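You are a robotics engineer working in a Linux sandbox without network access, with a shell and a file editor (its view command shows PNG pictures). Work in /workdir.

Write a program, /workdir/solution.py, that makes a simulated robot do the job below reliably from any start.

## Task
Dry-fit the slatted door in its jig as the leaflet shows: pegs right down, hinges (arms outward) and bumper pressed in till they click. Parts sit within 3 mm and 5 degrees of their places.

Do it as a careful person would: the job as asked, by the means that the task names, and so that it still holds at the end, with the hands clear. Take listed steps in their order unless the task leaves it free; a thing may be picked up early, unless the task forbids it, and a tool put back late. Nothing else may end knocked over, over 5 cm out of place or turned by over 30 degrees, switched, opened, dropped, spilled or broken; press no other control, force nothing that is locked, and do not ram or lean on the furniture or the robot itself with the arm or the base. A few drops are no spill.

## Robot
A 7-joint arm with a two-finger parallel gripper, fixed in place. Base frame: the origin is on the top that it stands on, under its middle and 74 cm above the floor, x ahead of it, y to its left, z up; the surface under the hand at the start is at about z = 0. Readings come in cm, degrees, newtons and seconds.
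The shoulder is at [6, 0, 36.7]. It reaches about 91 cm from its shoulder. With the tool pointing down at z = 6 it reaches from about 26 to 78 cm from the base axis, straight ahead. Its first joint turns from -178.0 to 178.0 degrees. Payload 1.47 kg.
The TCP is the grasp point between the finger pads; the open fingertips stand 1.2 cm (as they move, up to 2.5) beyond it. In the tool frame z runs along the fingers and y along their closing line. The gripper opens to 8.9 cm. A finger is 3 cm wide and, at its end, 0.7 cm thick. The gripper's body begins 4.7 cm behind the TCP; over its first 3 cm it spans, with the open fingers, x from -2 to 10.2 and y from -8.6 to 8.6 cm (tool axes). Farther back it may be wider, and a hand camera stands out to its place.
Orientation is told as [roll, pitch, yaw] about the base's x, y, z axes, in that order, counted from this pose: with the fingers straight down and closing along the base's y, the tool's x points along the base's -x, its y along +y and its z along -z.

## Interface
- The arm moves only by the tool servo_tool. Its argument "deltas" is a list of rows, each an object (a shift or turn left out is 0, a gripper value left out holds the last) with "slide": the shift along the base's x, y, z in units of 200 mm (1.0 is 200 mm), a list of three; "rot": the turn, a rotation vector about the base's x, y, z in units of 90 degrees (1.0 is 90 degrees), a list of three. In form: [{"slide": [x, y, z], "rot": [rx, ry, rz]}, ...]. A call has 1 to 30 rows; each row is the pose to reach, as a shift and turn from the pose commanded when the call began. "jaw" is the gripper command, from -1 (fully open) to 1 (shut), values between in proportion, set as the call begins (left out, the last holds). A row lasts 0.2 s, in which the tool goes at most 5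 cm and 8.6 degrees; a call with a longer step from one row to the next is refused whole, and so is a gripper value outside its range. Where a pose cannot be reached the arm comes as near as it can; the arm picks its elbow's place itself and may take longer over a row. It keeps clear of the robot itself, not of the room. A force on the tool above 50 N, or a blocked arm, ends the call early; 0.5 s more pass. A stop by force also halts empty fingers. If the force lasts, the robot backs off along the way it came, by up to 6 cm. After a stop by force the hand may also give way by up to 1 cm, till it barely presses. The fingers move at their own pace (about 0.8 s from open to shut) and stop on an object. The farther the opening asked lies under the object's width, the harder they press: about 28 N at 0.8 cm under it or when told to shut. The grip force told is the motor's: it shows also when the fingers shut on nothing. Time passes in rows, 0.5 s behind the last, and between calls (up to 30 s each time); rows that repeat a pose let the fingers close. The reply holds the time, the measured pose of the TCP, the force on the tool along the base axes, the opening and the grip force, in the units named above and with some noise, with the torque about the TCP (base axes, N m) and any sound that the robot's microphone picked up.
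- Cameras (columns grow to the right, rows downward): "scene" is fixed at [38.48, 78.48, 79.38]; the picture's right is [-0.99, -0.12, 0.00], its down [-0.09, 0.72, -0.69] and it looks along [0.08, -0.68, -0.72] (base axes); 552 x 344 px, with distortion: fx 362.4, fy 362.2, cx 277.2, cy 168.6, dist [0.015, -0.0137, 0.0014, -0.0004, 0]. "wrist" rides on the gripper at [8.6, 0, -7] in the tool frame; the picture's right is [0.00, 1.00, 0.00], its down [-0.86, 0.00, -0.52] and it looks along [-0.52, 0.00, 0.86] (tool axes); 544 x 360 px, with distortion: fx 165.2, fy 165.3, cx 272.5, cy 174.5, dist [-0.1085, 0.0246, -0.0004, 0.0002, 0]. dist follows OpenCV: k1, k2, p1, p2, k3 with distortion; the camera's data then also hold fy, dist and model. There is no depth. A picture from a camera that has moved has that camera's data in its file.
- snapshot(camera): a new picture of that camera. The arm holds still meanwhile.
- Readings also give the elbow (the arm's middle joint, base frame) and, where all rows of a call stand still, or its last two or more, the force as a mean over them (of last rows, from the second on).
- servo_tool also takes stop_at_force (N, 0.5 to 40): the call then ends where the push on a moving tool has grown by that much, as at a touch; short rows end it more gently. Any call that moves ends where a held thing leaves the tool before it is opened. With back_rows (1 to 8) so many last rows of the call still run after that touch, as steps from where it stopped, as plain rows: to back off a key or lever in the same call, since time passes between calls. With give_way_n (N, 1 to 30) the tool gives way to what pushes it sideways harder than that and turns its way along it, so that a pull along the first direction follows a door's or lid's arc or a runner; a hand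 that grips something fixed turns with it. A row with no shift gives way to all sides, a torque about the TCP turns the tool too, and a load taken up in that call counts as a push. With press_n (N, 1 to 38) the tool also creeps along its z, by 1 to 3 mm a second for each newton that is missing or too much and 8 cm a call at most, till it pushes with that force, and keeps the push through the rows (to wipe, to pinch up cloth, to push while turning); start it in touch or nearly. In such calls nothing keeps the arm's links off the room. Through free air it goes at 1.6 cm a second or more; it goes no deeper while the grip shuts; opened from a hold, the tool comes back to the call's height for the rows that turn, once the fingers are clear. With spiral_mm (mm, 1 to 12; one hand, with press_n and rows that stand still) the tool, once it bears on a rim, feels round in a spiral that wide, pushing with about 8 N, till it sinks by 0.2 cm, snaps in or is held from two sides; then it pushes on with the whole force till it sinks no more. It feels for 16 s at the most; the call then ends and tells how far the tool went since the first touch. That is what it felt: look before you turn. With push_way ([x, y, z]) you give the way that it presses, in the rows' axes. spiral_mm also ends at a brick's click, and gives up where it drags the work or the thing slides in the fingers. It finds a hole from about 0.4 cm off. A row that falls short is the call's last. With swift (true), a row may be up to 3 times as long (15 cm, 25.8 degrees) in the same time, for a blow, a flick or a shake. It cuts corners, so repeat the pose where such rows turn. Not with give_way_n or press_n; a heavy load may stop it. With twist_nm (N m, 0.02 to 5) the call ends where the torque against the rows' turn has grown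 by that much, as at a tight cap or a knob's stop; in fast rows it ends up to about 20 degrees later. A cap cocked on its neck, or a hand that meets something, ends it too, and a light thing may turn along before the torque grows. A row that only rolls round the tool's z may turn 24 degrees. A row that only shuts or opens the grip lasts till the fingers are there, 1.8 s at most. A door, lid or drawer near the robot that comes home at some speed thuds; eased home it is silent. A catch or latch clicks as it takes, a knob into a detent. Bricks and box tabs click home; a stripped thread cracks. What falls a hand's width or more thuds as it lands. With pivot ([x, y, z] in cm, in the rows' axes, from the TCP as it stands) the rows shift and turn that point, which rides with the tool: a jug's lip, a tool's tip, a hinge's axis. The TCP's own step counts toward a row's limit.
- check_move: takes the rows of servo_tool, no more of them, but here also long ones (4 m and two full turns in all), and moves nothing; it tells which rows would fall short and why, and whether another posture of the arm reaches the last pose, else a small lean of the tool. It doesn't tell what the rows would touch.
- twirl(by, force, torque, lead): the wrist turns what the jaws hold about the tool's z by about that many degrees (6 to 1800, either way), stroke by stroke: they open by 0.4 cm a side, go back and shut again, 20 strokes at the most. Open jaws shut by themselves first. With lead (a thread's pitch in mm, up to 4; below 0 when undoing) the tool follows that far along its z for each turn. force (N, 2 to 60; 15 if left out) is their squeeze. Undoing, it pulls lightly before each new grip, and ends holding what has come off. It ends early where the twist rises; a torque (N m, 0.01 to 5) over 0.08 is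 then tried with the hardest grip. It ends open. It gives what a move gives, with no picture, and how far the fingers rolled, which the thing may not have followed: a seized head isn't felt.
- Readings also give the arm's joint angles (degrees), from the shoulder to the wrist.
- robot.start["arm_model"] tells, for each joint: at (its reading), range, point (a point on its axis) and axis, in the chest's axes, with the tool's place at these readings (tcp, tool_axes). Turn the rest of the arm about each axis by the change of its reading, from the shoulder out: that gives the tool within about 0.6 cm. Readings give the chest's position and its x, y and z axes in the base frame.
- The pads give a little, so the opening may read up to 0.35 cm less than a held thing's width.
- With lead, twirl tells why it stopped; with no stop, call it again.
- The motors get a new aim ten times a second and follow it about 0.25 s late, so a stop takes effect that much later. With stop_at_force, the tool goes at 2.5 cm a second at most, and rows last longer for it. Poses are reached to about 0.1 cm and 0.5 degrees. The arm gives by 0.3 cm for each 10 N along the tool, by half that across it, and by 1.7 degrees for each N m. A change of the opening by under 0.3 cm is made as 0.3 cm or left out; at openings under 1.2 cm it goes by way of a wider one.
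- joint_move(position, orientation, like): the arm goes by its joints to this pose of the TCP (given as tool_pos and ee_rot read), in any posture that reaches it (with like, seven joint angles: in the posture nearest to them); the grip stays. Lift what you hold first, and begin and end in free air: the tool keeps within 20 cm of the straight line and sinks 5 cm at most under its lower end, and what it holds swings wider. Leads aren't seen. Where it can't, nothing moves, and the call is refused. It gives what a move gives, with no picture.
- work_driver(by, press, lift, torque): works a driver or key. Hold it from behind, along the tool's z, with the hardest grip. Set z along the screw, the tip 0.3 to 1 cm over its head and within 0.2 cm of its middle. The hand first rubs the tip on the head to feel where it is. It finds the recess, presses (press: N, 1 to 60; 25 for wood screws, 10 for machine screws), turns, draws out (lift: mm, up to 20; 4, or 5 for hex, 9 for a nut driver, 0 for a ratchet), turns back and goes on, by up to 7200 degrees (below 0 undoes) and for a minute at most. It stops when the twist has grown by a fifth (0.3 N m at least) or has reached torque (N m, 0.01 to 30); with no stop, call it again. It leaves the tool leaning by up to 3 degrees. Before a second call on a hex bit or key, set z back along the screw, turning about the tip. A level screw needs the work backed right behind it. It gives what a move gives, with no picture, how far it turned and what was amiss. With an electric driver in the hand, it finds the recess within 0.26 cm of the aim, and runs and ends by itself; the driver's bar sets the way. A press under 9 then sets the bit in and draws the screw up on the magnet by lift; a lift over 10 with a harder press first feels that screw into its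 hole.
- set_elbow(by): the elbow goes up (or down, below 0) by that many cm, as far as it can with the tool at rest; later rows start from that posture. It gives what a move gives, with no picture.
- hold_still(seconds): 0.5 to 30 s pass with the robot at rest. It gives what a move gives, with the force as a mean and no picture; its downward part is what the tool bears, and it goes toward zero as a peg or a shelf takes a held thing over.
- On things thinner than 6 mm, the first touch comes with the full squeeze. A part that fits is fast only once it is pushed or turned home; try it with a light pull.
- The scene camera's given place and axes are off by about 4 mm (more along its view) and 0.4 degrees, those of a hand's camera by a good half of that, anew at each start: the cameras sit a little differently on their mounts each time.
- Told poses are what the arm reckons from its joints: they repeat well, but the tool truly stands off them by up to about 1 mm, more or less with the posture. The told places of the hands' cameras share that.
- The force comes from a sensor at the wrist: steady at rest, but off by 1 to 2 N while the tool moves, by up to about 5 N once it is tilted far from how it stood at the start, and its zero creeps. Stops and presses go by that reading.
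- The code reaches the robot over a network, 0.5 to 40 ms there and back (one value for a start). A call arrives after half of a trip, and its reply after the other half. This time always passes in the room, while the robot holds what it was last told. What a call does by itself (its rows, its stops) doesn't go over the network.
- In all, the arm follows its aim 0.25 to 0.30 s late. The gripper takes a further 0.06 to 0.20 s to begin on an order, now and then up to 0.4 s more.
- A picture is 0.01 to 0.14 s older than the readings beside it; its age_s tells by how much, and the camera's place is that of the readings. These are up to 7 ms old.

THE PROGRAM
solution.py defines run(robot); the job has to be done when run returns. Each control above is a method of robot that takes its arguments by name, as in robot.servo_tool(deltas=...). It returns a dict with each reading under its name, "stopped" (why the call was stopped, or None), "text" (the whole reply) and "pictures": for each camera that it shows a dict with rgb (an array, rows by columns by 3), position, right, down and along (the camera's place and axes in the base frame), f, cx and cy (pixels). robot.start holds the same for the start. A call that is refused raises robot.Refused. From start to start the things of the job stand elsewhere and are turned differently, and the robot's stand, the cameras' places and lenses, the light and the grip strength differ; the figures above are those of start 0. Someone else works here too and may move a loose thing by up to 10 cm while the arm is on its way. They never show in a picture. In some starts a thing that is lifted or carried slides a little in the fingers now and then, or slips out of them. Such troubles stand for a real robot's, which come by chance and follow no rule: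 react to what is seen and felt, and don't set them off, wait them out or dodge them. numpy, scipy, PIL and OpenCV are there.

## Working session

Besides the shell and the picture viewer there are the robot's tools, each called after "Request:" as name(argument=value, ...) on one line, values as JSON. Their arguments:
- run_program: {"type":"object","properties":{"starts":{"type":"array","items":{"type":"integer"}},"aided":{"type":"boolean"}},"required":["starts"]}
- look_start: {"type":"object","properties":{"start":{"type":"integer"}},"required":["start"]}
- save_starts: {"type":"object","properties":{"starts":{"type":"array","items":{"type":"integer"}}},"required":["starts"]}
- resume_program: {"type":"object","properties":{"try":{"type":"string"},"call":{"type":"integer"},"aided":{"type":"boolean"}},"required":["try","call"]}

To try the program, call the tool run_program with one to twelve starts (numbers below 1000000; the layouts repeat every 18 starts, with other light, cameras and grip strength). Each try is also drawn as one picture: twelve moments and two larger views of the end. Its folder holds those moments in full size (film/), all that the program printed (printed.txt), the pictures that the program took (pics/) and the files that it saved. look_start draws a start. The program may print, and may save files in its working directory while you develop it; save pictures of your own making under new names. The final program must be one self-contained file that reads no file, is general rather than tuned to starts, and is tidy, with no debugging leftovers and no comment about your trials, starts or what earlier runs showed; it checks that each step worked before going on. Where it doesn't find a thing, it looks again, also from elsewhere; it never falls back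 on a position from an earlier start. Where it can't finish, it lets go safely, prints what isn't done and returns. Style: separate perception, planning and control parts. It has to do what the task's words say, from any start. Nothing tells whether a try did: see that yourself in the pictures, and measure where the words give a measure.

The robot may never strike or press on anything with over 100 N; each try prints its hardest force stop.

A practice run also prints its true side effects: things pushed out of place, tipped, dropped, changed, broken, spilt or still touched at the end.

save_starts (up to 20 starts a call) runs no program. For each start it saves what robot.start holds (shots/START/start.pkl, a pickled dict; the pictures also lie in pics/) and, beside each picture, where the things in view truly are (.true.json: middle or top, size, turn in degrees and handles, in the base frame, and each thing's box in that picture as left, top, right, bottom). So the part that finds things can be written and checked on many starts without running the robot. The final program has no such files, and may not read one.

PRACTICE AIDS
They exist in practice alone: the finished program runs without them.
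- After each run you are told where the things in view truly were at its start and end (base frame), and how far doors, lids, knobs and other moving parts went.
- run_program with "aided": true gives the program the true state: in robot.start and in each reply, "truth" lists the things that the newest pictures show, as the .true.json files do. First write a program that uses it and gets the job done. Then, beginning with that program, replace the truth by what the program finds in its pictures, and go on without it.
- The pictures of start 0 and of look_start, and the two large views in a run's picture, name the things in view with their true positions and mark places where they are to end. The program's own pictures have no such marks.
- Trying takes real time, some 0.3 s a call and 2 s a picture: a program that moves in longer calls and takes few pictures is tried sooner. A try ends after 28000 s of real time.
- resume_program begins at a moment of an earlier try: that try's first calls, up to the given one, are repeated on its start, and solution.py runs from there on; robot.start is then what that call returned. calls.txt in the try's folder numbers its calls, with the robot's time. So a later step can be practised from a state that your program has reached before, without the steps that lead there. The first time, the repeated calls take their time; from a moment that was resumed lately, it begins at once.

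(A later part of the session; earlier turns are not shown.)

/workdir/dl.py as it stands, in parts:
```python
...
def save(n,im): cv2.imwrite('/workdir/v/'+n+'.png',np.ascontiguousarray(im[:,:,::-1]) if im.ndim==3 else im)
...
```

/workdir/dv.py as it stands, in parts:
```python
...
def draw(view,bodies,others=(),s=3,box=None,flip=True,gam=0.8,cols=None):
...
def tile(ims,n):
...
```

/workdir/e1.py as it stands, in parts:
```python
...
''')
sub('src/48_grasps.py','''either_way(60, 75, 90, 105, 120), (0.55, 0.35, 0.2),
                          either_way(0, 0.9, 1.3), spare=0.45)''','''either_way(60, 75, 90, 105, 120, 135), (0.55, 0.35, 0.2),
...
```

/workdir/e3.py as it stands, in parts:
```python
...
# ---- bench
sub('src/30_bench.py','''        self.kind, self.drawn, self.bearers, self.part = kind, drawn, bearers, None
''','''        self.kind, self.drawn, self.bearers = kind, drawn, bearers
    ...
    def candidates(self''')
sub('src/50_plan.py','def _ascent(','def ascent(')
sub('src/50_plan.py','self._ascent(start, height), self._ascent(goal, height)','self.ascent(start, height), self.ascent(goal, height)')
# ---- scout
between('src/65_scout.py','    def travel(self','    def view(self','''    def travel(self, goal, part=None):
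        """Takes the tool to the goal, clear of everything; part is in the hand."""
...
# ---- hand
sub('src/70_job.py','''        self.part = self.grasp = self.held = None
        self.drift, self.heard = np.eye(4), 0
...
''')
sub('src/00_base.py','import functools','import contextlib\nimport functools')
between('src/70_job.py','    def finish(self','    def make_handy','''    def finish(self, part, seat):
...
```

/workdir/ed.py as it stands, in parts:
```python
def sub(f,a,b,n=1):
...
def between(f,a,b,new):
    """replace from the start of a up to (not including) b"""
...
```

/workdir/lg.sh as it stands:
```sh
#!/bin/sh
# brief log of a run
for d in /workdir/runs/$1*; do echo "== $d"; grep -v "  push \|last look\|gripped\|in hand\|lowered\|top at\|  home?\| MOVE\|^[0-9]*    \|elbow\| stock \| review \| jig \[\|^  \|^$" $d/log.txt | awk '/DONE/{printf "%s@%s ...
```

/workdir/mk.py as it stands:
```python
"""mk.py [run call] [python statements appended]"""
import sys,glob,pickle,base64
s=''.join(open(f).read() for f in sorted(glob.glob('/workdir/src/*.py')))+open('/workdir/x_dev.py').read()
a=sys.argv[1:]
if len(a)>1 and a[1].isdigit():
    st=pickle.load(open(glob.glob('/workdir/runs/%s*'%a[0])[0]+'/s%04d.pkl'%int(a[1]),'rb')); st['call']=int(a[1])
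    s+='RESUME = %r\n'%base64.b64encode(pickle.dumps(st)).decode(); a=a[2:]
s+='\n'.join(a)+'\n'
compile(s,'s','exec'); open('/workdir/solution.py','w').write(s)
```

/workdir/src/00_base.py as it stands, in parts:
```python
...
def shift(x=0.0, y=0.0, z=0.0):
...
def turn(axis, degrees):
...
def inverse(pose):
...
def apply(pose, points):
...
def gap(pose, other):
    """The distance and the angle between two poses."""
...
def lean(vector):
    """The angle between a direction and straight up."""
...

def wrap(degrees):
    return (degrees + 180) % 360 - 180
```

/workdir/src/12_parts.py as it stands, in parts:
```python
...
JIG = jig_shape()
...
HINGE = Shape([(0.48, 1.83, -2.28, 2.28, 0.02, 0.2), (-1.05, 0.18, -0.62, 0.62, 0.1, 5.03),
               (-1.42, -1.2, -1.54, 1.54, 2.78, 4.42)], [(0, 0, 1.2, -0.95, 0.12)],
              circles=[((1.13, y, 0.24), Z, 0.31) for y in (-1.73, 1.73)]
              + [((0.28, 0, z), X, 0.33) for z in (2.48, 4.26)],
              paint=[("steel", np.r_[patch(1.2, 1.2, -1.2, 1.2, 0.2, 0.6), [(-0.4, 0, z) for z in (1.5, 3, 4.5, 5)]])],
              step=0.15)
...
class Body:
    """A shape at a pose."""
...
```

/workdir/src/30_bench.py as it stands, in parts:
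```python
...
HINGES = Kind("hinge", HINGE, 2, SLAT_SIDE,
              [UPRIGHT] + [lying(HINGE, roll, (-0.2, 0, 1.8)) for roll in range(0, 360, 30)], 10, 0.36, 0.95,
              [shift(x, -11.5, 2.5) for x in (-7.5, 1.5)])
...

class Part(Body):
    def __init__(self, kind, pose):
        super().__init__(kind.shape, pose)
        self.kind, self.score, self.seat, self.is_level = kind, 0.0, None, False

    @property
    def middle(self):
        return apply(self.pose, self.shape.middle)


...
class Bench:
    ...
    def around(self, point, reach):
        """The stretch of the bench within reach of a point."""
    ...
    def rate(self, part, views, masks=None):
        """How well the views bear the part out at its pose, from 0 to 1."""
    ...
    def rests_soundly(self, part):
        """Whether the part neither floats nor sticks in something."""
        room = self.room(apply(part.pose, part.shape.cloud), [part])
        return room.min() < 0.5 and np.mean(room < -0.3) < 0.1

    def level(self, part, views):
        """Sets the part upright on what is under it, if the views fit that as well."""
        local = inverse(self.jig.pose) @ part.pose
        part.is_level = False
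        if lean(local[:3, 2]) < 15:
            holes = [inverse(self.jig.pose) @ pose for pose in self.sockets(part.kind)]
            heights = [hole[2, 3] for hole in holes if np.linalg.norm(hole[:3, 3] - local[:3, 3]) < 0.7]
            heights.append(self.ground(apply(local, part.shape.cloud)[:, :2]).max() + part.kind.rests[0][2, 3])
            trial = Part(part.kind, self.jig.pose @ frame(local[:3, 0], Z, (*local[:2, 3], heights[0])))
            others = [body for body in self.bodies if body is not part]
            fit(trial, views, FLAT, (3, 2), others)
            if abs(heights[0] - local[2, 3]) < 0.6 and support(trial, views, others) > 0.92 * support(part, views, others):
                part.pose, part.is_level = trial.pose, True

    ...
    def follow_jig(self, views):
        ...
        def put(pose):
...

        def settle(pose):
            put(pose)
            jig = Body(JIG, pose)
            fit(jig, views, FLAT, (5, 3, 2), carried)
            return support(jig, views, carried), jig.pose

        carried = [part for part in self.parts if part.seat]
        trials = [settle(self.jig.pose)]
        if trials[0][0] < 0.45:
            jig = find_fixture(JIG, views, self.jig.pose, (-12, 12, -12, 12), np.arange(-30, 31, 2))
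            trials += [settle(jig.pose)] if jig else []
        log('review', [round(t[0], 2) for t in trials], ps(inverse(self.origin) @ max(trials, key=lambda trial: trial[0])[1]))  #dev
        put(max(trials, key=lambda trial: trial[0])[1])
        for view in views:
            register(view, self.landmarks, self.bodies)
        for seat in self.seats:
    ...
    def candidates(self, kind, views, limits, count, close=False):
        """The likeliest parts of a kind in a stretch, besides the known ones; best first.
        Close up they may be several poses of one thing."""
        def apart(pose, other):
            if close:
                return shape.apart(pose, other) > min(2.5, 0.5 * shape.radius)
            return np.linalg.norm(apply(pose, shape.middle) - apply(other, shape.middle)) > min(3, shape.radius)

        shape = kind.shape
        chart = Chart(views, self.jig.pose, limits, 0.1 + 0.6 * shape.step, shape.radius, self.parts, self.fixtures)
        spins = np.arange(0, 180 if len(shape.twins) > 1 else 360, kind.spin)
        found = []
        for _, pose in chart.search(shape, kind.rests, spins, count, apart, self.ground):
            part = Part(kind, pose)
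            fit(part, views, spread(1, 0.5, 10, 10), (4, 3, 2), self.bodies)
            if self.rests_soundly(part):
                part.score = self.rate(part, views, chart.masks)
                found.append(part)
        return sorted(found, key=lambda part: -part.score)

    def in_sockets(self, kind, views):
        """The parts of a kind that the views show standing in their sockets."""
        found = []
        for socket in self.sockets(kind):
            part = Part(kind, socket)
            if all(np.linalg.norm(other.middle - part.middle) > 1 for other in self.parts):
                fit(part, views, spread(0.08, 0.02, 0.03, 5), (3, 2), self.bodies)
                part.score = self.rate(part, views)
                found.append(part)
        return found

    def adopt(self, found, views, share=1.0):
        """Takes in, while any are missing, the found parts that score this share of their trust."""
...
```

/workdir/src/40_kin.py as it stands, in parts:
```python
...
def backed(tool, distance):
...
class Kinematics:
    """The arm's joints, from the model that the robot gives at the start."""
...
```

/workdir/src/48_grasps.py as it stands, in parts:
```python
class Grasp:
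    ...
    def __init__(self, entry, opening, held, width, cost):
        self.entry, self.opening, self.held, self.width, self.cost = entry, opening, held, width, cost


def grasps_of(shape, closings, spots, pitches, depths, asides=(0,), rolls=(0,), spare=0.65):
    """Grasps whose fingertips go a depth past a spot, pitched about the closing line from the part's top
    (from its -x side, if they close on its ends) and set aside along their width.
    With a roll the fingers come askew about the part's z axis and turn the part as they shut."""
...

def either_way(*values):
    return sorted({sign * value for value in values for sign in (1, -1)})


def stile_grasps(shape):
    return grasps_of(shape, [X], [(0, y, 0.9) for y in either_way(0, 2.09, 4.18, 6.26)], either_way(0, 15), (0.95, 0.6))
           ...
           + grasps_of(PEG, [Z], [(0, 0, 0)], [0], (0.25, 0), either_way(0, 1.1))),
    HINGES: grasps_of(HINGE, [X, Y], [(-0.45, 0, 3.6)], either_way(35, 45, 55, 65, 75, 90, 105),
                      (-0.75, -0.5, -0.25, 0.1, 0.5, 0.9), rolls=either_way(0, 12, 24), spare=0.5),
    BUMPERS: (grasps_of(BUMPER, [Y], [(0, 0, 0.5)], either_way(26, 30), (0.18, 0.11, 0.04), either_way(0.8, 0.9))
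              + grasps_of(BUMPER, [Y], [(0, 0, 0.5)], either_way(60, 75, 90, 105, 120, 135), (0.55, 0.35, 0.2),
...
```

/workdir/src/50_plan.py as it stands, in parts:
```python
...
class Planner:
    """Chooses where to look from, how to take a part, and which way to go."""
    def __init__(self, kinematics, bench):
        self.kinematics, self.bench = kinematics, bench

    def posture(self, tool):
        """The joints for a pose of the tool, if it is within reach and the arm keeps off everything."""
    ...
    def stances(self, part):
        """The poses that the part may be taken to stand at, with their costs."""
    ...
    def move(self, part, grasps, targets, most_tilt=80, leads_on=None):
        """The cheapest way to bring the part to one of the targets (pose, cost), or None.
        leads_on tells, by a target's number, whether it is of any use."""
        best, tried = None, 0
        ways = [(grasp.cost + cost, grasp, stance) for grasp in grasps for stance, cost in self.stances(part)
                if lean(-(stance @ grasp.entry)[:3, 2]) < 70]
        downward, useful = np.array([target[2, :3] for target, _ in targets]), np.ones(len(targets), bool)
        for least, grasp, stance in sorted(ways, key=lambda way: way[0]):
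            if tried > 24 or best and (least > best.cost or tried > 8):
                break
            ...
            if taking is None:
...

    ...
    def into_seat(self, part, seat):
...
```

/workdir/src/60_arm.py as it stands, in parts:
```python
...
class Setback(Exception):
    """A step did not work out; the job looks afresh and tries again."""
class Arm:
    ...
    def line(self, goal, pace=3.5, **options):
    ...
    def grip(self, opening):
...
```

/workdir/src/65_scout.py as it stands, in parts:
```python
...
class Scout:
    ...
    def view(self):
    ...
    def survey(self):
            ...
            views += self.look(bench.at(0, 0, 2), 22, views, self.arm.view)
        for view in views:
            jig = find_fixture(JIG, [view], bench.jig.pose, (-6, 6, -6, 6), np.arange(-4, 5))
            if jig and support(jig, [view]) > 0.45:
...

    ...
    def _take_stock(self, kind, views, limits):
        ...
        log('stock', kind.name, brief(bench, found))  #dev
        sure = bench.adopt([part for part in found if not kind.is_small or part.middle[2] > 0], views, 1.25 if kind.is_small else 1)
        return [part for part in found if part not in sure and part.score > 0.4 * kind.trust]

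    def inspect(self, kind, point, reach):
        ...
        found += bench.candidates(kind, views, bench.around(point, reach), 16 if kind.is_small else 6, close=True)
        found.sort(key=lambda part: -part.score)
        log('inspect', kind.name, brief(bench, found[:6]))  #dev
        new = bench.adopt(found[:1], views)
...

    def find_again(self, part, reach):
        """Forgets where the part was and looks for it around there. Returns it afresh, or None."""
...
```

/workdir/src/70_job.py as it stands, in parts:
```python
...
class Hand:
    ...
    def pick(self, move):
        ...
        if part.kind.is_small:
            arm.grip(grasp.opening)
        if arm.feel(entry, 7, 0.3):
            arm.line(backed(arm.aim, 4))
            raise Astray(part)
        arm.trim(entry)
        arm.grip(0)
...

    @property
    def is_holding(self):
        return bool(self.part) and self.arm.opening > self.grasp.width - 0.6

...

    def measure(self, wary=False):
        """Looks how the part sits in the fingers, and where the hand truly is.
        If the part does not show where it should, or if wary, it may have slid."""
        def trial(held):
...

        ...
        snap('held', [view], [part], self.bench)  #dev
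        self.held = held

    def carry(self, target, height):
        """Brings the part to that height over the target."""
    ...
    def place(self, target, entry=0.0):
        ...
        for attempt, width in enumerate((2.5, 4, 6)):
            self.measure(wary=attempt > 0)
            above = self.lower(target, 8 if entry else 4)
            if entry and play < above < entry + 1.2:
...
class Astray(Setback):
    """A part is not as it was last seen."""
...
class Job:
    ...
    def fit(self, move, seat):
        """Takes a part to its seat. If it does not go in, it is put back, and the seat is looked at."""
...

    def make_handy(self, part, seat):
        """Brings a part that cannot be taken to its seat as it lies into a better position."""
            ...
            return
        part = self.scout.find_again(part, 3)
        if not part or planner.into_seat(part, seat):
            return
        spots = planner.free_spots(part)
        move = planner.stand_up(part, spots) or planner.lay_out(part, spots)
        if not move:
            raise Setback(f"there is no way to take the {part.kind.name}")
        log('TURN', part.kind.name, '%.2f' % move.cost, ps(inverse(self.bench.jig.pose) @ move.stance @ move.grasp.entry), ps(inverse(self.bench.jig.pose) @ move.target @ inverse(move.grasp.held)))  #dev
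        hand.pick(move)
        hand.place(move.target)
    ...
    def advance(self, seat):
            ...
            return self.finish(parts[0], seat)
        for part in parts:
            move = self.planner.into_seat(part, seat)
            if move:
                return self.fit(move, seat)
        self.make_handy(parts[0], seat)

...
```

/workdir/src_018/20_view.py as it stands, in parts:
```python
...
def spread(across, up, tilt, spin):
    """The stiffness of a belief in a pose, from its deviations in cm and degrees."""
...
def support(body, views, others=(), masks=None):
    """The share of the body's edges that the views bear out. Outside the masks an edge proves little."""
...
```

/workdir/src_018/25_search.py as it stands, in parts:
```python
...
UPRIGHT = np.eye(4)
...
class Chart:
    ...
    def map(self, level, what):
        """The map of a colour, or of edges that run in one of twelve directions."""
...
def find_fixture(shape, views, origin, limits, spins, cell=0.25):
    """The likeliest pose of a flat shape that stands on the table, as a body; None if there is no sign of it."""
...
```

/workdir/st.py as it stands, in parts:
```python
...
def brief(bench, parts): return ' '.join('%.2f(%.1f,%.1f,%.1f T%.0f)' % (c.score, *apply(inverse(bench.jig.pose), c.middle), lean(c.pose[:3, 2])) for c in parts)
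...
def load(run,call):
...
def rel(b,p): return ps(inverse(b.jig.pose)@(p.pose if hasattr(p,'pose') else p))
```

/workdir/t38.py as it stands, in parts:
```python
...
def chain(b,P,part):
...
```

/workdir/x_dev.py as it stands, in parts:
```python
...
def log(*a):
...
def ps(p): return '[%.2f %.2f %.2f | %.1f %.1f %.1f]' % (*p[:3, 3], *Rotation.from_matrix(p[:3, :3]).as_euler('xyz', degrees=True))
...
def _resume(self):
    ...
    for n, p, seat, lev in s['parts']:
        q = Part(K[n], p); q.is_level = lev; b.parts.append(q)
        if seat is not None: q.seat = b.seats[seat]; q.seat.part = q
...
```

View /workdir/v/a.png

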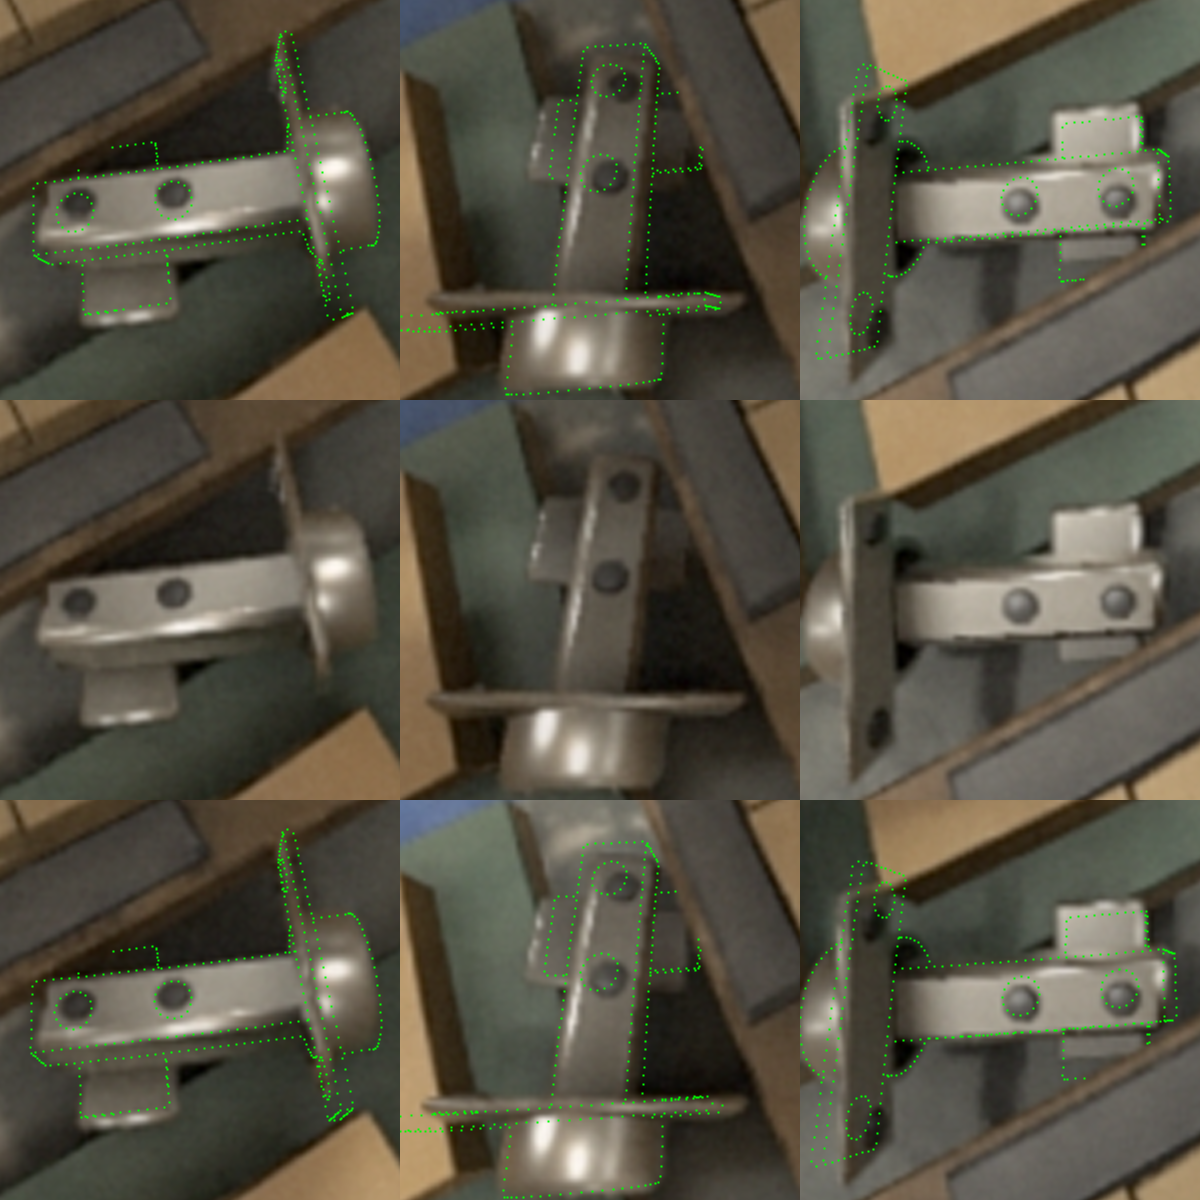

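```bash
cd /workdir && cat > e4.py <<'EOF'
from ed import *
sub('src/30_bench.py','''    def in_sockets(self''','''    def polish(self, part, views):
        """Fits a part afresh from poses around its own, for as long as that improves it."""
        about = shift(*part.shape.middle)
        nudges = [about @ turn(axis, angle) @ inverse(about)
                  for axis, angles in ((Z, (12, 24)), (X, (8,)), (Y, (8,))) for angle in either_way(*angles)]
        for _ in range(4):
            trials = [Part(part.kind, part.pose @ nudge) for nudge in [UPRIGHT, *nudges]]
            for trial in trials:
                fit(trial, views, spread(1, 1, 20, 20), (6, 4, 3, 2), self.bodies)
                trial.score = self.rate(trial, views) * self.rests_soundly(trial)
            best = max(trials, key=lambda trial: trial.score)
            if best.score < part.score + 0.01:
                return
            part.pose, part.score = best.pose, best.score

    def in_sockets(self''')
s=open('src/48_grasps.py').read()
blk='''def either_way(*values):
    return sorted({sign * value for value in values for sign in (1, -1)})


'''
open('src/48_grasps.py','w').write(s.replace(blk,''))
sub('src/00_base.py','def wrap(degrees):',blk+'def wrap(degrees):')
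EOF
python3 e4.py; cat > t51.py <<'EOF'
from st import *
rows=[]
for call in (447,556,576,665,761,1003):
    b,V,F=load('022_start34',call); p=F[0]
    t=time.time(); C=b.candidates(HINGES,V,b.around(p.middle,4),16,close=True); t1=time.time()-t
    s=brief(b,C[:3]); t=time.time()
    for c in C[:3]: b.polish(c,V)
    print(call,s,'->',brief(b,C[:3]),'%.0f %.0f'%(t1,time.time()-t))
    p=max(C[:3],key=lambda c:c.score); print('    ',rel(b,p))
    if call in(447,556): rows+= [draw(v,[p],b.bodies,s=3,box=(p.middle,50)) for v in V]
save('a',tile(rows,3))
EOF
python3 t51.py
```

```text
447 0.31(16.0,-10.1,2.6 T91) 0.29(15.3,-9.7,2.0 T100) 0.26(15.7,-9.9,2.0 T108) -> 0.56(15.9,-10.0,2.5 T96) 0.33(15.3,-9.6,1.8 T99) 0.38(15.8,-9.9,1.8 T97) 3 4
     [16.83 -8.18 2.49 | -106.00 -66.00 170.39]
556 0.35(16.0,-10.0,2.6 T92) 0.30(15.7,-9.7,1.9 T100) 0.29(16.0,-10.0,2.2 T79) -> 0.57(15.9,-10.0,2.4 T97) 0.36(15.6,-9.8,1.8 T99) 0.57(15.9,-10.0,2.4 T97) 2 4
     [16.85 -8.17 2.48 | -106.01 -64.92 170.08]
576 0.39(16.0,-10.0,2.4 T93) 0.32(15.4,-9.6,1.8 T100) 0.27(16.0,-9.8,2.0 T106) -> 0.52(16.0,-10.0,2.5 T96) 0.43(15.6,-9.7,1.8 T101) 0.43(15.7,-9.7,1.9 T102) 2 4
     [16.84 -8.17 2.47 | -107.46 -70.24 172.66]
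665 0.30(16.0,-10.0,2.2 T79) 0.29(15.6,-9.8,2.0 T102) 0.28(16.0,-10.2,2.8 T90) -> 0.57(15.9,-10.0,2.4 T97) 0.37(15.6,-9.8,1.9 T99) 0.56(15.9,-10.0,2.4 T96) 2 4
     [16.84 -8.19 2.50 | -106.80 -65.59 171.07]
761 0.31(15.9,-10.0,2.6 T91) 0.31(15.6,-9.6,1.8 T101) 0.28(15.8,-9.9,2.0 T82) -> 0.55(15.9,-10.0,2.4 T96) 0.38(15.6,-9.7,1.6 T97) 0.55(15.9,-10.0,2.4 T96) 2 4
     [16.81 -8.17 2.43 | -105.87 -66.53 171.22]
1003 0.33(15.6,-9.7,1.9 T101) 0.31(16.0,-10.0,2.5 T89) 0.27(15.8,-9.7,2.0 T108) -> 0.41(15.6,-9.7,1.8 T101) 0.53(16.0,-10.0,2.5 T97) 0.39(15.8,-9.8,1.9 T100) 2 4
     [16.87 -8.12 2.55 | -106.96 -66.78 171.74]
```

View /workdir/v/a.png

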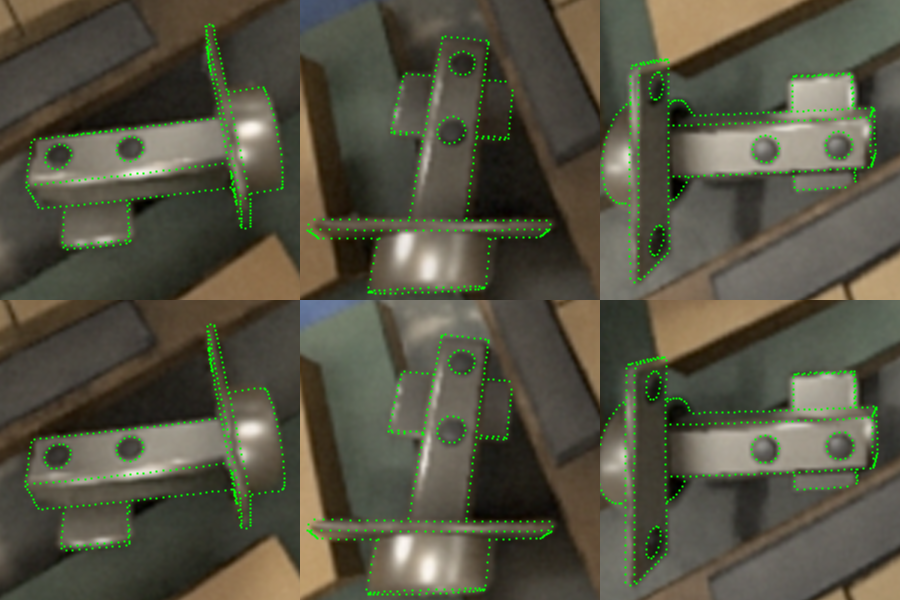

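```bash
cd /workdir && cat > t52.py <<'EOF'
from st import *
out=[]
for call in map(int,sys.argv[1:]):
    b,V,F=load('022_start34',call)
    if not F: continue
    p=F[0]
    C=b.candidates(HINGES,V,b.around(p.middle,3),16,close=True)[:3]
    s=C[0].score if C else 0
    for c in C: b.polish(c,V)
    out.append('%d %.2f->%s'%(call,s,brief(b,sorted(C,key=lambda c:-c.score)[:1])))
print('; '.join(out))
EOF
(python3 t52.py 434 440 455 470 478 486 492 508 535 563 589 > o52.txt &); python3 t52.py 597 611 638 644 725 779 820 829 971 1046 1087; sleep 5; cat o52.txt
```

```text
597 0.27->0.27(-6.7,22.1,2.1 T103); 611 0.26->0.31(-14.9,21.2,2.1 T87); 638 0.21->0.22(-30.8,21.8,2.3 T99); 644 0.23->0.28(-13.8,-1.6,2.7 T93); 725 0.28->0.30(-33.5,21.7,1.9 T101); 779 0.30->0.36(-15.4,21.5,1.7 T89); 820 0.29->0.35(-33.1,21.7,1.9 T89); 829 0.24->0.28(-15.2,21.3,1.7 T88); 971 0.31->0.31(-33.4,21.5,1.9 T100); 1046 0.25->0.28(-2.4,21.2,2.2 T98); 1087 0.30->0.32(-33.2,21.6,2.0 T89)
434 0.24->0.24(53.5,-23.6,2.1 T79); 440 0.21->0.21(49.8,-23.3,2.0 T96); 455 0.21->0.21(61.1,8.3,2.1 T85); 470 0.23->0.26(-6.5,20.7,1.7 T97); 478 0.31->0.37(-2.2,21.5,1.9 T85); 486 0.29->0.31(-14.8,21.4,1.7 T94); 492 0.36->0.36(-15.2,21.3,1.7 T82); 508 0.22->0.23(-60.7,4.1,2.4 T84); 535 0.25->0.33(-33.1,21.7,1.7 T90); 563 0.21->0.26(33.9,-23.6,2.4 T110); 589 0.27->0.27(-0.7,22.1,2.1 T103)
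```

```bash
cd /workdir && awk '$1>=310 && $1<=345' runs/022_start20/log.txt | cut -c1-150 | grep -v inspect; grep -A9 " jig \[" runs/022_start20/log.txt | grep slat; awk '$1>=117 && $1<=147' runs/022_start20/log.txt | cut -c1-150 | grep -v "inspect\|push"; grep -ho "jig 0\.[0-9]*" runs/022*/log.txt | sort | uniq -c | tr '\n' ' '
```

```text
310   home? slat 0.59 False [0.00 0.04 0.02 | 0.2 -1.2 0.3] 0.21
310 DONE 9 slat 560.4
310 MOVE slat 0.80 [30.10 7.33 4.26 | 179.8 -0.1 -89.8]
313 last look slat 0.76 moved 0.40 2.3
313 SETBACK the slat is not as it was seen
318 MOVE slat 1.23 [30.67 7.26 4.28 | 163.5 1.2 -89.8]
321 last look slat 0.49 moved 0.41 1.5
321 SETBACK the slat is not as it was seen
326 MOVE slat 0.76 [30.07 7.33 4.02 | 180.0 -0.0 -90.4]
329 last look slat 0.61 moved 0.03 0.6
331 gripped 2.01 of 2.00 [-0.16  0.27 -0.42] off 0.04 0.19
334 in hand 0.64 [0.00 -0.01 0.01 | -0.0 0.3 0.0] drift 0.11 0.04 jig 0.42
336   lowered True [-0.10 0.01 0.07 | -0.3 -0.1 0.1] [0.  0.3 0.4] [-0.12, 0.0, -0.02]
340   home? slat 0.69 False [0.13 0.00 -0.01 | -0.0 -0.5 -0.5] 0.18
343   home? slat 0.64 True [0.12 0.10 -0.00 | 0.0 -0.0 -0.1] 0.17
343 DONE 10 slat 625.8
343 MOVE slat 0.76 [35.05 7.21 4.10 | 180.0 0.0 -89.9]
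29    slat 0.67(20.0,7.3,1.8 T0) 0.62(25.0,7.2,1.8 T0) 0.61(35.0,7.2,1.8 T0) 0.61(30.0,7.3,1.6 T0) 0.56(39.9,7.1,1.8 T0)
120 last look peg 0.51 moved 0.10 0.0
123 gripped 0.95 of 0.94 [ 0.09  0.14 -0.17] off 0.04 0.26
126 in hand 0.44 [0.00 0.00 0.00 | 0.0 -0.0 0.0] drift 0.10 0.07 jig 0.59
128   lowered True [-0.05 0.09 1.87 | 0.1 0.1 0.1] [0.  0.3 1.2] [-0.02, 0.06, 0.0]
129   spiral 1.59 [-1.05 -0.34  7.71] None
131   slid? 0.27 0.59 [-0.40 0.00 0.40 | -0.0 12.0 0.0]
131 in hand 0.27 [-0.40 0.00 0.40 | -0.0 12.0 0.0] drift 0.09 0.07 jig 0.61
133   lowered False [-0.05 0.01 -0.24 | 0.1 -0.1 0.1] [-2.1  0.7  4.4] [0.04, 0.03, 0.0]
139   top at 0.24 True
147 DONE 4 peg 300.1
      4 jig 0.00       1 jig 0.27       1 jig 0.34       1 jig 0.36       1 jig 0.38       1 jig 0.41       2 jig 0.42       2 jig 0.46       1 jig 0.47       1 jig 0.48       1 jig 0.50       1 jig 0.52       2 jig 0.53       3 jig 0.55       1 jig 0.56       3 jig 0.57       3 jig 0.58       2 jig 0.59       1 jig 0.60       1 jig 0.61       1 jig 0.65       1 jig 0.69       1 jig 0.70 
```

```bash
cd /workdir && cat > e5.py <<'EOF'
from ed import *
sub('src/30_bench.py','''            if self.rests_soundly(part):
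                part.score''','''            if self.rests_soundly(part):
                part.score''')
sub('src/30_bench.py','''        """Whether the part neither floats nor sticks in something."""
        room = self.room(apply(part.pose, part.shape.cloud), [part])
        return room.min() < 0.5 and np.mean(room < -0.3) < 0.1
''','''        """Whether the part lies before the leaflet's stand, and neither floats nor sticks in something."""
        room = self.room(apply(part.pose, part.shape.cloud), [part])
        return apply(inverse(self.origin), part.middle)[1] < 19 and room.min() < 0.5 and np.mean(room < -0.3) < 0.1
''')
sub('src/30_bench.py','if lean(local[:3, 2]) < 15:','if lean(local[:3, 2]) < 20:')
sub('src/30_bench.py','support(trial, views, others) > 0.92 * support(part, views, others)','support(trial, views, others) > 0.87 * support(part, views, others)')
between('src/30_bench.py','        def settle(pose)','        for view in views:\n            register','''        def settle(pose):
            put(pose)
            jig = Body(JIG, pose)
            fit(jig, views, spread(1.5, 1e-4, 1e-4, 4), (5, 3, 2), carried)
            return support(jig, views, carried), jig.pose

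        carried, before = [part for part in self.parts if part.seat], self.jig.pose
        trials = [settle(before)]
        if trials[0][0] < 0.4:
            jig = find_fixture(JIG, views, before, (-12, 12, -12, 12), np.arange(-30, 31, 2))
            trials += [settle(jig.pose)] if jig else []
        _, pose = max(trials, key=lambda trial: trial[0])
        log('review', [round(float(t[0]), 2) for t in trials], ps(inverse(self.origin) @ pose), '%.2f' % JIG.apart(pose, before))  #dev
        put(pose if JIG.apart(pose, before) > 0.18 else before)
''')
sub('src/65_scout.py','''        found.sort(key=lambda part: -part.score)
        log('inspect\'''','''        found.sort(key=lambda part: -part.score)
        if found and found[0].score < 1.6 * kind.trust and lean(found[0].pose[:3, 2]) > 5:
            for part in found[:3]:
                bench.polish(part, views)
            found.sort(key=lambda part: -part.score)
        log('inspect\'''')
sub('src/70_job.py','''        If the part does not show where it should, or if wary, it may have slid."""''','''        If the part does not show where it should, or if wary, it may have slid. Returns the view."""''')
sub('src/70_job.py','''        self.held = held
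''','''        self.held = held
        return view
''')
sub('src/70_job.py','''            self.measure(wary=attempt > 0)
''','''            view = self.measure(wary=attempt > 0)
            if entry and support(self.bench.jig, [view], self.bench.bodies) < 0.15:
                break
''')
EOF
python3 e5.py; ls runs/022_start34/s04*.pkl | head -5; python3 mk.py 022_start34 412 'MAXSET=3'
```

```text
runs/022_start34/s0412.pkl
runs/022_start34/s0434.pkl
runs/022_start34/s0440.pkl
runs/022_start34/s0447.pkl
runs/022_start34/s0455.pkl
```

Request:
resume_program(try="022_start34", call=412)

```text
start 34: the program ran to its end; ended at 1042 s after 76 calls; force stops 0; side effects: none; picture: runs/023_start34/film.png
truly, at the start (base frame, cm): door jig middle [45.0, -19.0, 1.4], turned 90.0 degrees; hinge stile middle [44.0, -47.4, 2.1], turned 89.0 degrees; bumper stile middle [44.1, -39.4, 2.1], turned 89.0 degrees; half-lap rail middle [41.9, -55.2, 2.1], turned 179.0 degrees; half-lap rail middle [50.3, -65.9, 2.1], turned -22.0 degrees; walnut slat middle [37.8, 1.0, 1.8], turned -180.0 degrees; walnut slat middle [37.8, 6.0, 1.8], turned -180.0 degrees; walnut slat middle [37.8, 11.0, 1.8], turned -180.0 degrees; walnut slat middle [37.8, 16.0, 1.8], turned -180.0 degrees; walnut slat middle [37.8, 21.0, 1.8], turned -180.0 degrees; corner peg middle [49.5, 1.0, 3.0], turned 90.0 degrees; corner peg middle [49.5, 5.0, 3.0], turned 90.0 degrees; corner peg middle [49.5, 9.0, 3.0], turned 90.0 degrees; corner peg middle [49.5, 13.0, 3.0], turned 90.0 degrees; press-in hinge middle [55.0, -3.1, 2.4], turned -103.0 degrees; press-in hinge middle [62.6, 13.8, 2.1], turned -12.0 degrees
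truly, at the end (base frame, cm): door jig middle [45.0, -19.0, 1.4], turned 90.0 degrees; hinge stile middle [45.0, -28.5, 3.0], turned 90.0 degrees; bumper stile middle [45.0, -9.4, 3.0], turned 90.0 degrees; half-lap rail middle [31.2, -19.0, 3.0], turned 90.0 degrees; half-lap rail middle [58.8, -19.0, 3.0], turned -90.0 degrees; walnut slat middle [53.3, -19.0, 3.3], turned 90.0 degrees; walnut slat middle [49.1, -18.9, 3.3], turned 90.0 degrees; walnut slat middle [45.0, -19.0, 3.3], turned -90.0 degrees; walnut slat middle [40.8, -18.9, 3.3], turned -90.0 degrees; walnut slat middle [36.6, -19.0, 3.3], turned -90.0 degrees; corner peg middle [31.2, -9.5, 3.9], turned 85.0 degrees; corner peg middle [58.7, -28.5, 3.9], turned 91.0 degrees; corner peg middle [58.7, -9.5, 3.9], turned 90.0 degrees; press-in hinge middle [54.9, -3.4, 2.3], turned -98.0 degrees; press-in hinge middle [37.2, -29.0, 5.9], turned 90.0 degrees; push-in bumper middle [65.0, 18.1, 0.8], turned -35.0 degrees
oo many setbacks')
                             ^^^^^^^^^^^^^^^^^^^^^^^^^^^^^^^^^^^^^^^
RuntimeError: too many setbacks

calls 488 real 263 cpu 73 setbacks 5
```

```bash
cd /workdir; ./lg.sh 023
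```

```text
== /workdir/runs/023_start34
[434 insp hinge 0.22(51.7,-23.7,1.9 T85)] [440 insp hinge 0.23(54.9,-23.4,1.8 T97)] [446 insp hinge 0.42(15.7,-9.8,1.8 T99)] [453 insp hinge 0.57(15.9,-10.0,2.3 T96)] 
453 SETBACK there is no way to take the hinge
[460 insp hinge 0.57(15.9,-10.0,2.5 T97)] 
460 SETBACK there is no way to take the hinge
[466 insp hinge 0.50(15.9,-10.0,2.4 T95)] 
466 TURN hinge 4.13 [16.03 -11.07 4.85 | -171.3 9.5 68.2] [-21.53 9.63 5.54 | -147.4 24.9 88.0]
474 SETBACK the hinge is not as it was seen
[482 insp hinge 0.49(15.7,-9.9,2.4 T93)] [488 insp hinge 0.53(15.7,-9.9,2.5 T96)] 
488 SETBACK there is no way to take the hinge
488 Traceback (most recent call last):
<run_path>.Setback: there is no way to take the hinge
During handling of the above exception, another exception occurred:
Traceback (most recent call last):
RuntimeError: too many setbacks
```

```bash
cd /workdir; awk '$1>=466 && $1<=476' runs/023_start34/log.txt | cut -c1-170; awk '$1>=467 && $1<=475' runs/023_start34/trace.txt | cut -c1-260; ls runs/023_start34/*.jpg
```

```text
466 inspect hinge 0.50(15.9,-10.0,2.4 T95) 0.50(15.9,-10.0,2.4 T95) 0.41(15.6,-9.6,1.7 T103) 0.28(15.8,-9.7,2.0 T105) 0.25(16.4,-10.3,3.2 T100) 0.25(16.7,-10.2,2.1 T99)
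466 TURN hinge 4.13 [16.03 -11.07 4.85 | -171.3 9.5 68.2] [-21.53 9.63 5.54 | -147.4 24.9 88.0]
469 last look hinge 0.56 moved 0.11 3.0
472 gripped 0.00 of 1.24 [0.07 0.66 3.85] off 0.45 0.10
474 SETBACK the hinge is not as it was seen
467 21 {} [55.60 -1.98 9.61 | -171.4 9.5 158.2] [55.57, -2.08, 9.64] [-0.3 -0.3 -0.2] 8.9 [  14.2   27.1  -14.   127.1  -13.8   22.1 -142.7] []
468 1 {'jaw': 0.11806069463287383} [55.60 -1.98 9.61 | -171.4 9.5 158.2] [55.53, -2.05, 9.65] [-0.22 -0.3  -0.09] 3.9 [  14.2   27.1  -13.9  127.   -13.8   22.4 -142.7] []
470 1 {'jaw': 0.455139346318267} [55.60 -1.98 9.61 | -171.4 9.5 158.2] [55.53, -2.05, 9.64] [-0.14 -0.34 -0.12] 2.4 [  14.2   27.1  -13.9  127.   -13.8   22.4 -142.7] []
471 17 {'stop_at_force': 7} [56.02 -3.04 4.78 | -174.2 10.6 157.9] [56.0, -3.11, 4.81] [-0.4 -0.4 -0.3] 2.4 [   9.8   34.8  -11.7  126.3  -13.3   12.6 -144. ] []
472 1 {'jaw': 1.0} [56.02 -3.04 4.78 | -174.2 10.6 157.9] [56.22, -2.96, 5.18] [0.07 0.66 3.85] 0.0 [   9.7   34.4  -11.5  126.2  -13.2   12.9 -144.1] []
473 1 {'jaw': 0.455139346318267} [56.02 -3.04 4.78 | -174.2 10.6 157.9] [56.18, -2.95, 5.19] [-0.21 -0.41  0.09] 2.4 [   9.7   34.3  -11.4  126.2  -13.3   13.  -144.1] []
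474 2 {} [55.54 -2.15 10.08 | -174.2 10.4 158.0] [55.31, -2.22, 9.67] [-0.3 -0.3 -0.4] 2.4 [  10.6   25.8  -11.5  129.6  -14.3   18.  -143.6] []
475 1 {'jaw': -1.0} [55.31 -2.22 9.67 | -174.2 10.5 158.1] [55.29, -2.25, 9.68] [-0.21 -0.3  -0.33] 8.9 [  10.6   25.8  -11.5  129.7  -14.3   18.1 -143.6] []
runs/023_start34/s0434_hinge.jpg
runs/023_start34/s0440_hinge.jpg
runs/023_start34/s0446_hinge.jpg
runs/023_start34/s0453_hinge.jpg
runs/023_start34/s0460_hinge.jpg
runs/023_start34/s0466_hinge.jpg
runs/023_start34/s0469_last.jpg
runs/023_start34/s0482_hinge.jpg
runs/023_start34/s0488_hinge.jpg
```

```bash
cd /workdir && cat > e6.py <<'EOF'
from ed import *
sub('src/48_grasps.py','''    HINGES: grasps_of(HINGE, [X, Y], [(-0.45, 0, 3.6)], either_way(35, 45, 55, 65, 75, 90, 105),
                      (-0.75, -0.5, -0.25, 0.1, 0.5, 0.9), rolls=either_way(0, 12, 24), spare=0.5),
''','''    HINGES: (grasps_of(HINGE, [X, Y], [(-0.45, 0, 3.6)], either_way(35, 45, 55, 65, 75, 90, 105),
                       (-0.75, -0.5, -0.25, 0.1, 0.5, 0.9), rolls=either_way(0, 12, 24), spare=0.5)
             + grasps_of(HINGE, [Z], [(0, 0, 0)], either_way(180, 168, 156, 144), (-0.45, -0.65), either_way(0, 0.8),
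                         spare=0.5)),
''')
sub('src/48_grasps.py','''        self.entry, self.opening, self.held, self.width, self.cost = entry, opening, held, width, cost
''','''        self.entry, self.opening, self.held, self.width, self.cost = entry, opening, held, width, cost

    def is_like(self, other):
        _, closing, way = (self.entry[:3, :3] * other.entry[:3, :3]).sum(0)
        return min(abs(closing), way) > 0.97 and gap(self.entry, other.entry)[0] < 1.5
''')
sub('src/50_plan.py','''        self.kinematics, self.bench = kinematics, bench
''','''        self.kinematics, self.bench = kinematics, bench
        self.failed_grasps = []
''')
sub('src/50_plan.py','''        ways = [(grasp.cost + cost, grasp, stance) for grasp in grasps for stance, cost in self.stances(part)
''','''        failed = [grasp for grasp in self.failed_grasps if grasp in grasps]
        ways = [(grasp.cost + cost + sum(map(grasp.is_like, failed)), grasp, stance)
                for grasp in grasps for stance, cost in self.stances(part)
''')
sub('src/70_job.py','''            arm.line(backed(arm.aim, 4))
            raise Astray(part)
''','''            self._give_up(part, grasp)
''')
sub('src/70_job.py','''            arm.grip(grasp.opening)
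            arm.line(backed(arm.aim, 5))
            raise Astray(part)
''','''            arm.grip(grasp.opening)
            self._give_up(part, grasp)
''')
sub('src/70_job.py','''    @property
    def is_holding''','''    def _give_up(self, part, grasp):
        self.planner.failed_grasps.append(grasp)
        self.arm.line(backed(self.arm.aim, 5))
        raise Astray(part)

    @property
    def is_holding''')
EOF
python3 e6.py; cat > t53.py <<'EOF'
from t38 import *
for call in (453,460,466,488):
    b,V,F=load('023_start34',call); p=F[0]
    P=Planner(Kinematics(pickle.load(open('shots/34/start.pkl','rb'))),b)
    print(call,chain(b,P,p),flush=True)
EOF
python3 t53.py
```

```text
453 lay c1.6 t26/3 w1.1 @[-22.  12.] c1.9 t32/55 w1.2 2s
460 lay c1.6 t25/3 w1.1 @[-22.  12.] c1.9 t32/55 w1.2 2s
466 lay c1.6 t16/3 w1.1 @[-22.  12.] c1.9 t32/55 w1.2 2s
488 lay c1.6 t22/3 w1.1 @[-22.  12.] c1.9 t32/55 w1.2 1s
```

```bash
cd /workdir && python3 mk.py 022_start34 412 'MAXSET=3'
```

```text
(no output)
```

Request:
resume_program(try="022_start34", call=412)

```text
start 34: the program ran to its end; ended at 1337 s after 233 calls; force stops 0; side effects: none; picture: runs/024_start34/film.png
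truly, at the start (base frame, cm): door jig middle [45.0, -19.0, 1.4], turned 90.0 degrees; hinge stile middle [44.0, -47.4, 2.1], turned 89.0 degrees; bumper stile middle [44.1, -39.4, 2.1], turned 89.0 degrees; half-lap rail middle [41.9, -55.2, 2.1], turned 179.0 degrees; half-lap rail middle [50.3, -65.9, 2.1], turned -22.0 degrees; walnut slat middle [37.8, 1.0, 1.8], turned -180.0 degrees; walnut slat middle [37.8, 6.0, 1.8], turned -180.0 degrees; walnut slat middle [37.8, 11.0, 1.8], turned -180.0 degrees; walnut slat middle [37.8, 16.0, 1.8], turned -180.0 degrees; walnut slat middle [37.8, 21.0, 1.8], turned -180.0 degrees; corner peg middle [49.5, 1.0, 3.0], turned 90.0 degrees; corner peg middle [49.5, 5.0, 3.0], turned 90.0 degrees; corner peg middle [49.5, 9.0, 3.0], turned 90.0 degrees; corner peg middle [49.5, 13.0, 3.0], turned 90.0 degrees; press-in hinge middle [55.0, -3.1, 2.4], turned -103.0 degrees; press-in hinge middle [62.6, 13.8, 2.1], turned -12.0 degrees
truly, at the end (base frame, cm): door jig middle [45.0, -19.0, 1.4], turned 90.0 degrees; hinge stile middle [45.0, -28.5, 3.0], turned 90.0 degrees; bumper stile middle [45.0, -9.4, 3.0], turned 90.0 degrees; half-lap rail middle [31.2, -19.0, 3.0], turned 90.0 degrees; half-lap rail middle [58.8, -19.0, 3.0], turned -90.0 degrees; walnut slat middle [53.3, -19.0, 3.3], turned 90.0 degrees; walnut slat middle [49.1, -18.9, 3.3], turned 90.0 degrees; walnut slat middle [45.0, -19.0, 3.3], turned -90.0 degrees; walnut slat middle [40.8, -18.9, 3.3], turned -90.0 degrees; walnut slat middle [36.6, -19.0, 3.3], turned -90.0 degrees; corner peg middle [31.2, -28.5, 3.9], turned 75.0 degrees; corner peg middle [31.2, -9.5, 3.9], turned 84.0 degrees; corner peg middle [58.7, -28.5, 3.9], turned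 91.0 degrees; corner peg middle [58.7, -9.5, 3.9], turned 90.0 degrees; press-in hinge middle [52.8, -29.0, 5.9], turned 90.0 degrees; press-in hinge middle [37.2, -29.0, 5.9], turned 90.0 degrees
Done: the door is dry-fitted.
calls 645 real 701 cpu 66 setbacks 1
```

```bash
cd /workdir; ./lg.sh 024
```

```text
== /workdir/runs/024_start34
[433 insp hinge 0.26(59.4,7.7,2.5 T10)] [439 insp hinge 0.18(59.7,7.1,2.0 T94)] [447 insp hinge 0.58(15.9,-10.0,2.5 T96)] [454 insp hinge 0.53(15.9,-10.0,2.4 T96)] 
454 TURN hinge 1.56 [15.78 -7.59 5.17 | -173.8 -24.1 -26.5] [-22.25 12.62 5.51 | 177.0 0.0 -10.2]
[482 insp hinge 0.43(-22.7,10.1,2.8 T89)] [488 insp hinge 0.41(-22.7,10.2,2.8 T88)] 
488 TURN hinge 2.13 [-23.17 6.99 4.72 | 176.8 32.5 -101.2] [-22.68 1.11 7.59 | 179.9 -55.0 -89.9]
[514 insp hinge 0.56(-22.6,-0.7,4.3 T2)] 14@544 
567 SETBACK the bumper is not as it was seen
[575 insp bumper 0.47(37.0,-20.9,0.8 T92)] [581 insp bumper 0.49(37.0,-20.8,0.7 T85)] 
581 TURN bumper 3.24 [35.10 -20.38 2.88 | 180.0 -55.1 -13.5] [36.98 7.39 4.34 | -180.0 30.0 90.1]
[607 insp bumper 0.58(36.9,5.8,2.1 T1)] 
625 travel trouble True None [   2.   36.  -21.  110. -160.  -38.  149.] [-13.  14.   0. 144.  -0.  22. -13.]
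15@637 
644 door 1.71 1.90 1.77 2.07 1.73 1.65 1.30 1.84 1.49 1.39 1.33 1.12 1.24 1.46 1.41 1.85
```

```bash
cd /workdir && awk '$1>=545 && $1<=567' runs/024_start34/log.txt | cut -c1-170; awk '$1>=559 && $1<=568' runs/024_start34/trace.txt | cut -c1-200; ls runs/024_start34/s05[5-8]*.jpg
```

```text
558 stock bumper 0.49(36.7,-19.8,0.6 T5) 0.36(53.4,-21.6,0.9 T7) 0.32(51.4,-22.8,0.8 T90) 0.26(54.4,-22.8,0.8 T91) 0.21(48.7,-23.9,1.0 T4) 0.15(48.9,-21.9,1.0 T9)
558 MOVE bumper 1.84 [36.71 -19.71 3.66 | -180.0 0.0 -180.0]
562 last look bumper 0.54 moved 0.15 0.0
565 gripped 0.00 of 1.56 [-0.75 -1.38  4.66] off 0.41 0.28
567 SETBACK the bumper is not as it was seen
559 30 {} [61.83 16.51 11.56 | 180.0 0.0 -59.2] [61.77, 16.51, 11.57] [-0.4 -0.4  0.3] 8.9 [ 29.8  38.8 -15.1 100.3  13.9  42.9  66.7] []
560 7 {} [64.73 17.70 8.56 | 180.0 0.0 -90.1] [64.74, 17.68, 8.52] [-0.3 -0.5  0.1] 8.9 [ 32.4  48.5 -19.3  90.2  20.7  45.   94.5] []
561 1 {'jaw': 0.020224719101123556} [64.73 17.70 8.56 | 180.0 0.0 -90.1] [64.74, 17.71, 8.53] [-0.27 -0.47  0.28] 4.32 [ 32.4  48.5 -19.3  90.2  20.7  44.9  94.5] []
563 1 {'jaw': 0.35730337078651686} [64.73 17.70 8.56 | 180.0 0.0 -90.1] [64.74, 17.71, 8.53] [-0.28 -0.48  0.32] 2.85 [ 32.4  48.5 -19.3  90.2  20.7  44.9  94.5] []
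564 17 {'stop_at_force': 7} [64.83 17.66 3.56 | 180.0 0.0 -90.0] [64.82, 17.72, 3.57] [-0.3 -0.6  0.2] 2.85 [ 31.1  54.7 -17.4  88.1  22.2  40.8  93.7] []
565 1 {'jaw': 1.0} [64.83 17.66 3.56 | 180.0 0.0 -90.0] [64.99, 17.59, 3.93] [-0.75 -1.38  4.66] 0.0 [ 31.1  54.3 -17.6  88.2  22.2  40.8  93.7] []
566 1 {'jaw': 0.35730337078651686} [64.83 17.66 3.56 | 180.0 0.0 -90.0] [64.97, 17.58, 3.94] [-0.26 -0.57  0.75] 2.88 [ 31.1  54.2 -17.6  88.2  22.2  40.8  93.7] []
567 2 {} [64.96 17.57 8.94 | -179.9 0.1 -90.2] [64.8, 17.64, 8.59] [-0.4 -0.3  0.5] 2.88 [ 32.4  48.4 -19.3  90.4  20.7  44.6  94.5] []
568 1 {'jaw': -1.0} [64.80 17.64 8.59 | -179.8 0.1 -90.2] [64.8, 17.61, 8.57] [-0.21 -0.39  0.41] 8.9 [ 32.4  48.4 -19.3  90.4  20.7  44.6  94.5] []
runs/024_start34/s0562_last.jpg
runs/024_start34/s0575_bumper.jpg
runs/024_start34/s0581_bumper.jpg
runs/024_start34/s0586_last.jpg
```

```bash
cd /workdir && cat > e7.py <<'EOF'
from ed import *
sub('src/30_bench.py','''class Part(Body):
    def __init__(self, kind, pose):
        super().__init__(kind.shape, pose)
        self.kind, self.score, self.seat, self.is_level = kind, 0.0, None, False
''','''class Part(Body):
    """A part as last seen. A vague one has been seen from too far to tell how it lies."""

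    def __init__(self, kind, pose):
        super().__init__(kind.shape, pose)
        self.kind, self.score, self.seat = kind, 0.0, None
        self.is_level = self.is_vague = False
''')
sub('src/30_bench.py','''                part.score = self.rate(part, views, chart.masks)
''','''                part.score, part.is_vague = self.rate(part, views, chart.masks), kind.is_small and not close
''')
sub('src/65_scout.py','''bench.adopt([part for part in found if not kind.is_small or part.middle[2] > 0], views, 1.25 if kind.is_small else 1)''','''bench.adopt(found, views, 1.25 if kind.is_small else 1)''')
sub('src/70_job.py','''        part = self.scout.find_again(part, 3)
        if not part or planner.into_seat(part, seat):
            return
''','')
sub('src/70_job.py','''        if not move:
            raise Setback(f"there is no way to take the {part.kind.name}")
''','''        if not move:
            part.is_vague = True
            raise Setback(f"there is no way to take the {part.kind.name}")
''')
sub('src/70_job.py','def make_handy(self, part, seat)','def make_handy(self, part)')
sub('src/70_job.py','self.make_handy(parts[0], seat)','self.make_handy(parts[0])')
sub('src/70_job.py','''        for part in parts:
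            move = self.planner.into_seat''','''        for part in parts:
            if part.is_vague:
                return self.scout.find_again(part, 3)
            move = self.planner.into_seat''')
sub('x_dev.py','q.is_level = lev;','q.is_level = lev; q.is_vague = q.kind.is_small and seat is None and not lev;')
EOF
python3 e7.py; python3 mk.py 'MAXSET=6'
```

```text
(no output)
```

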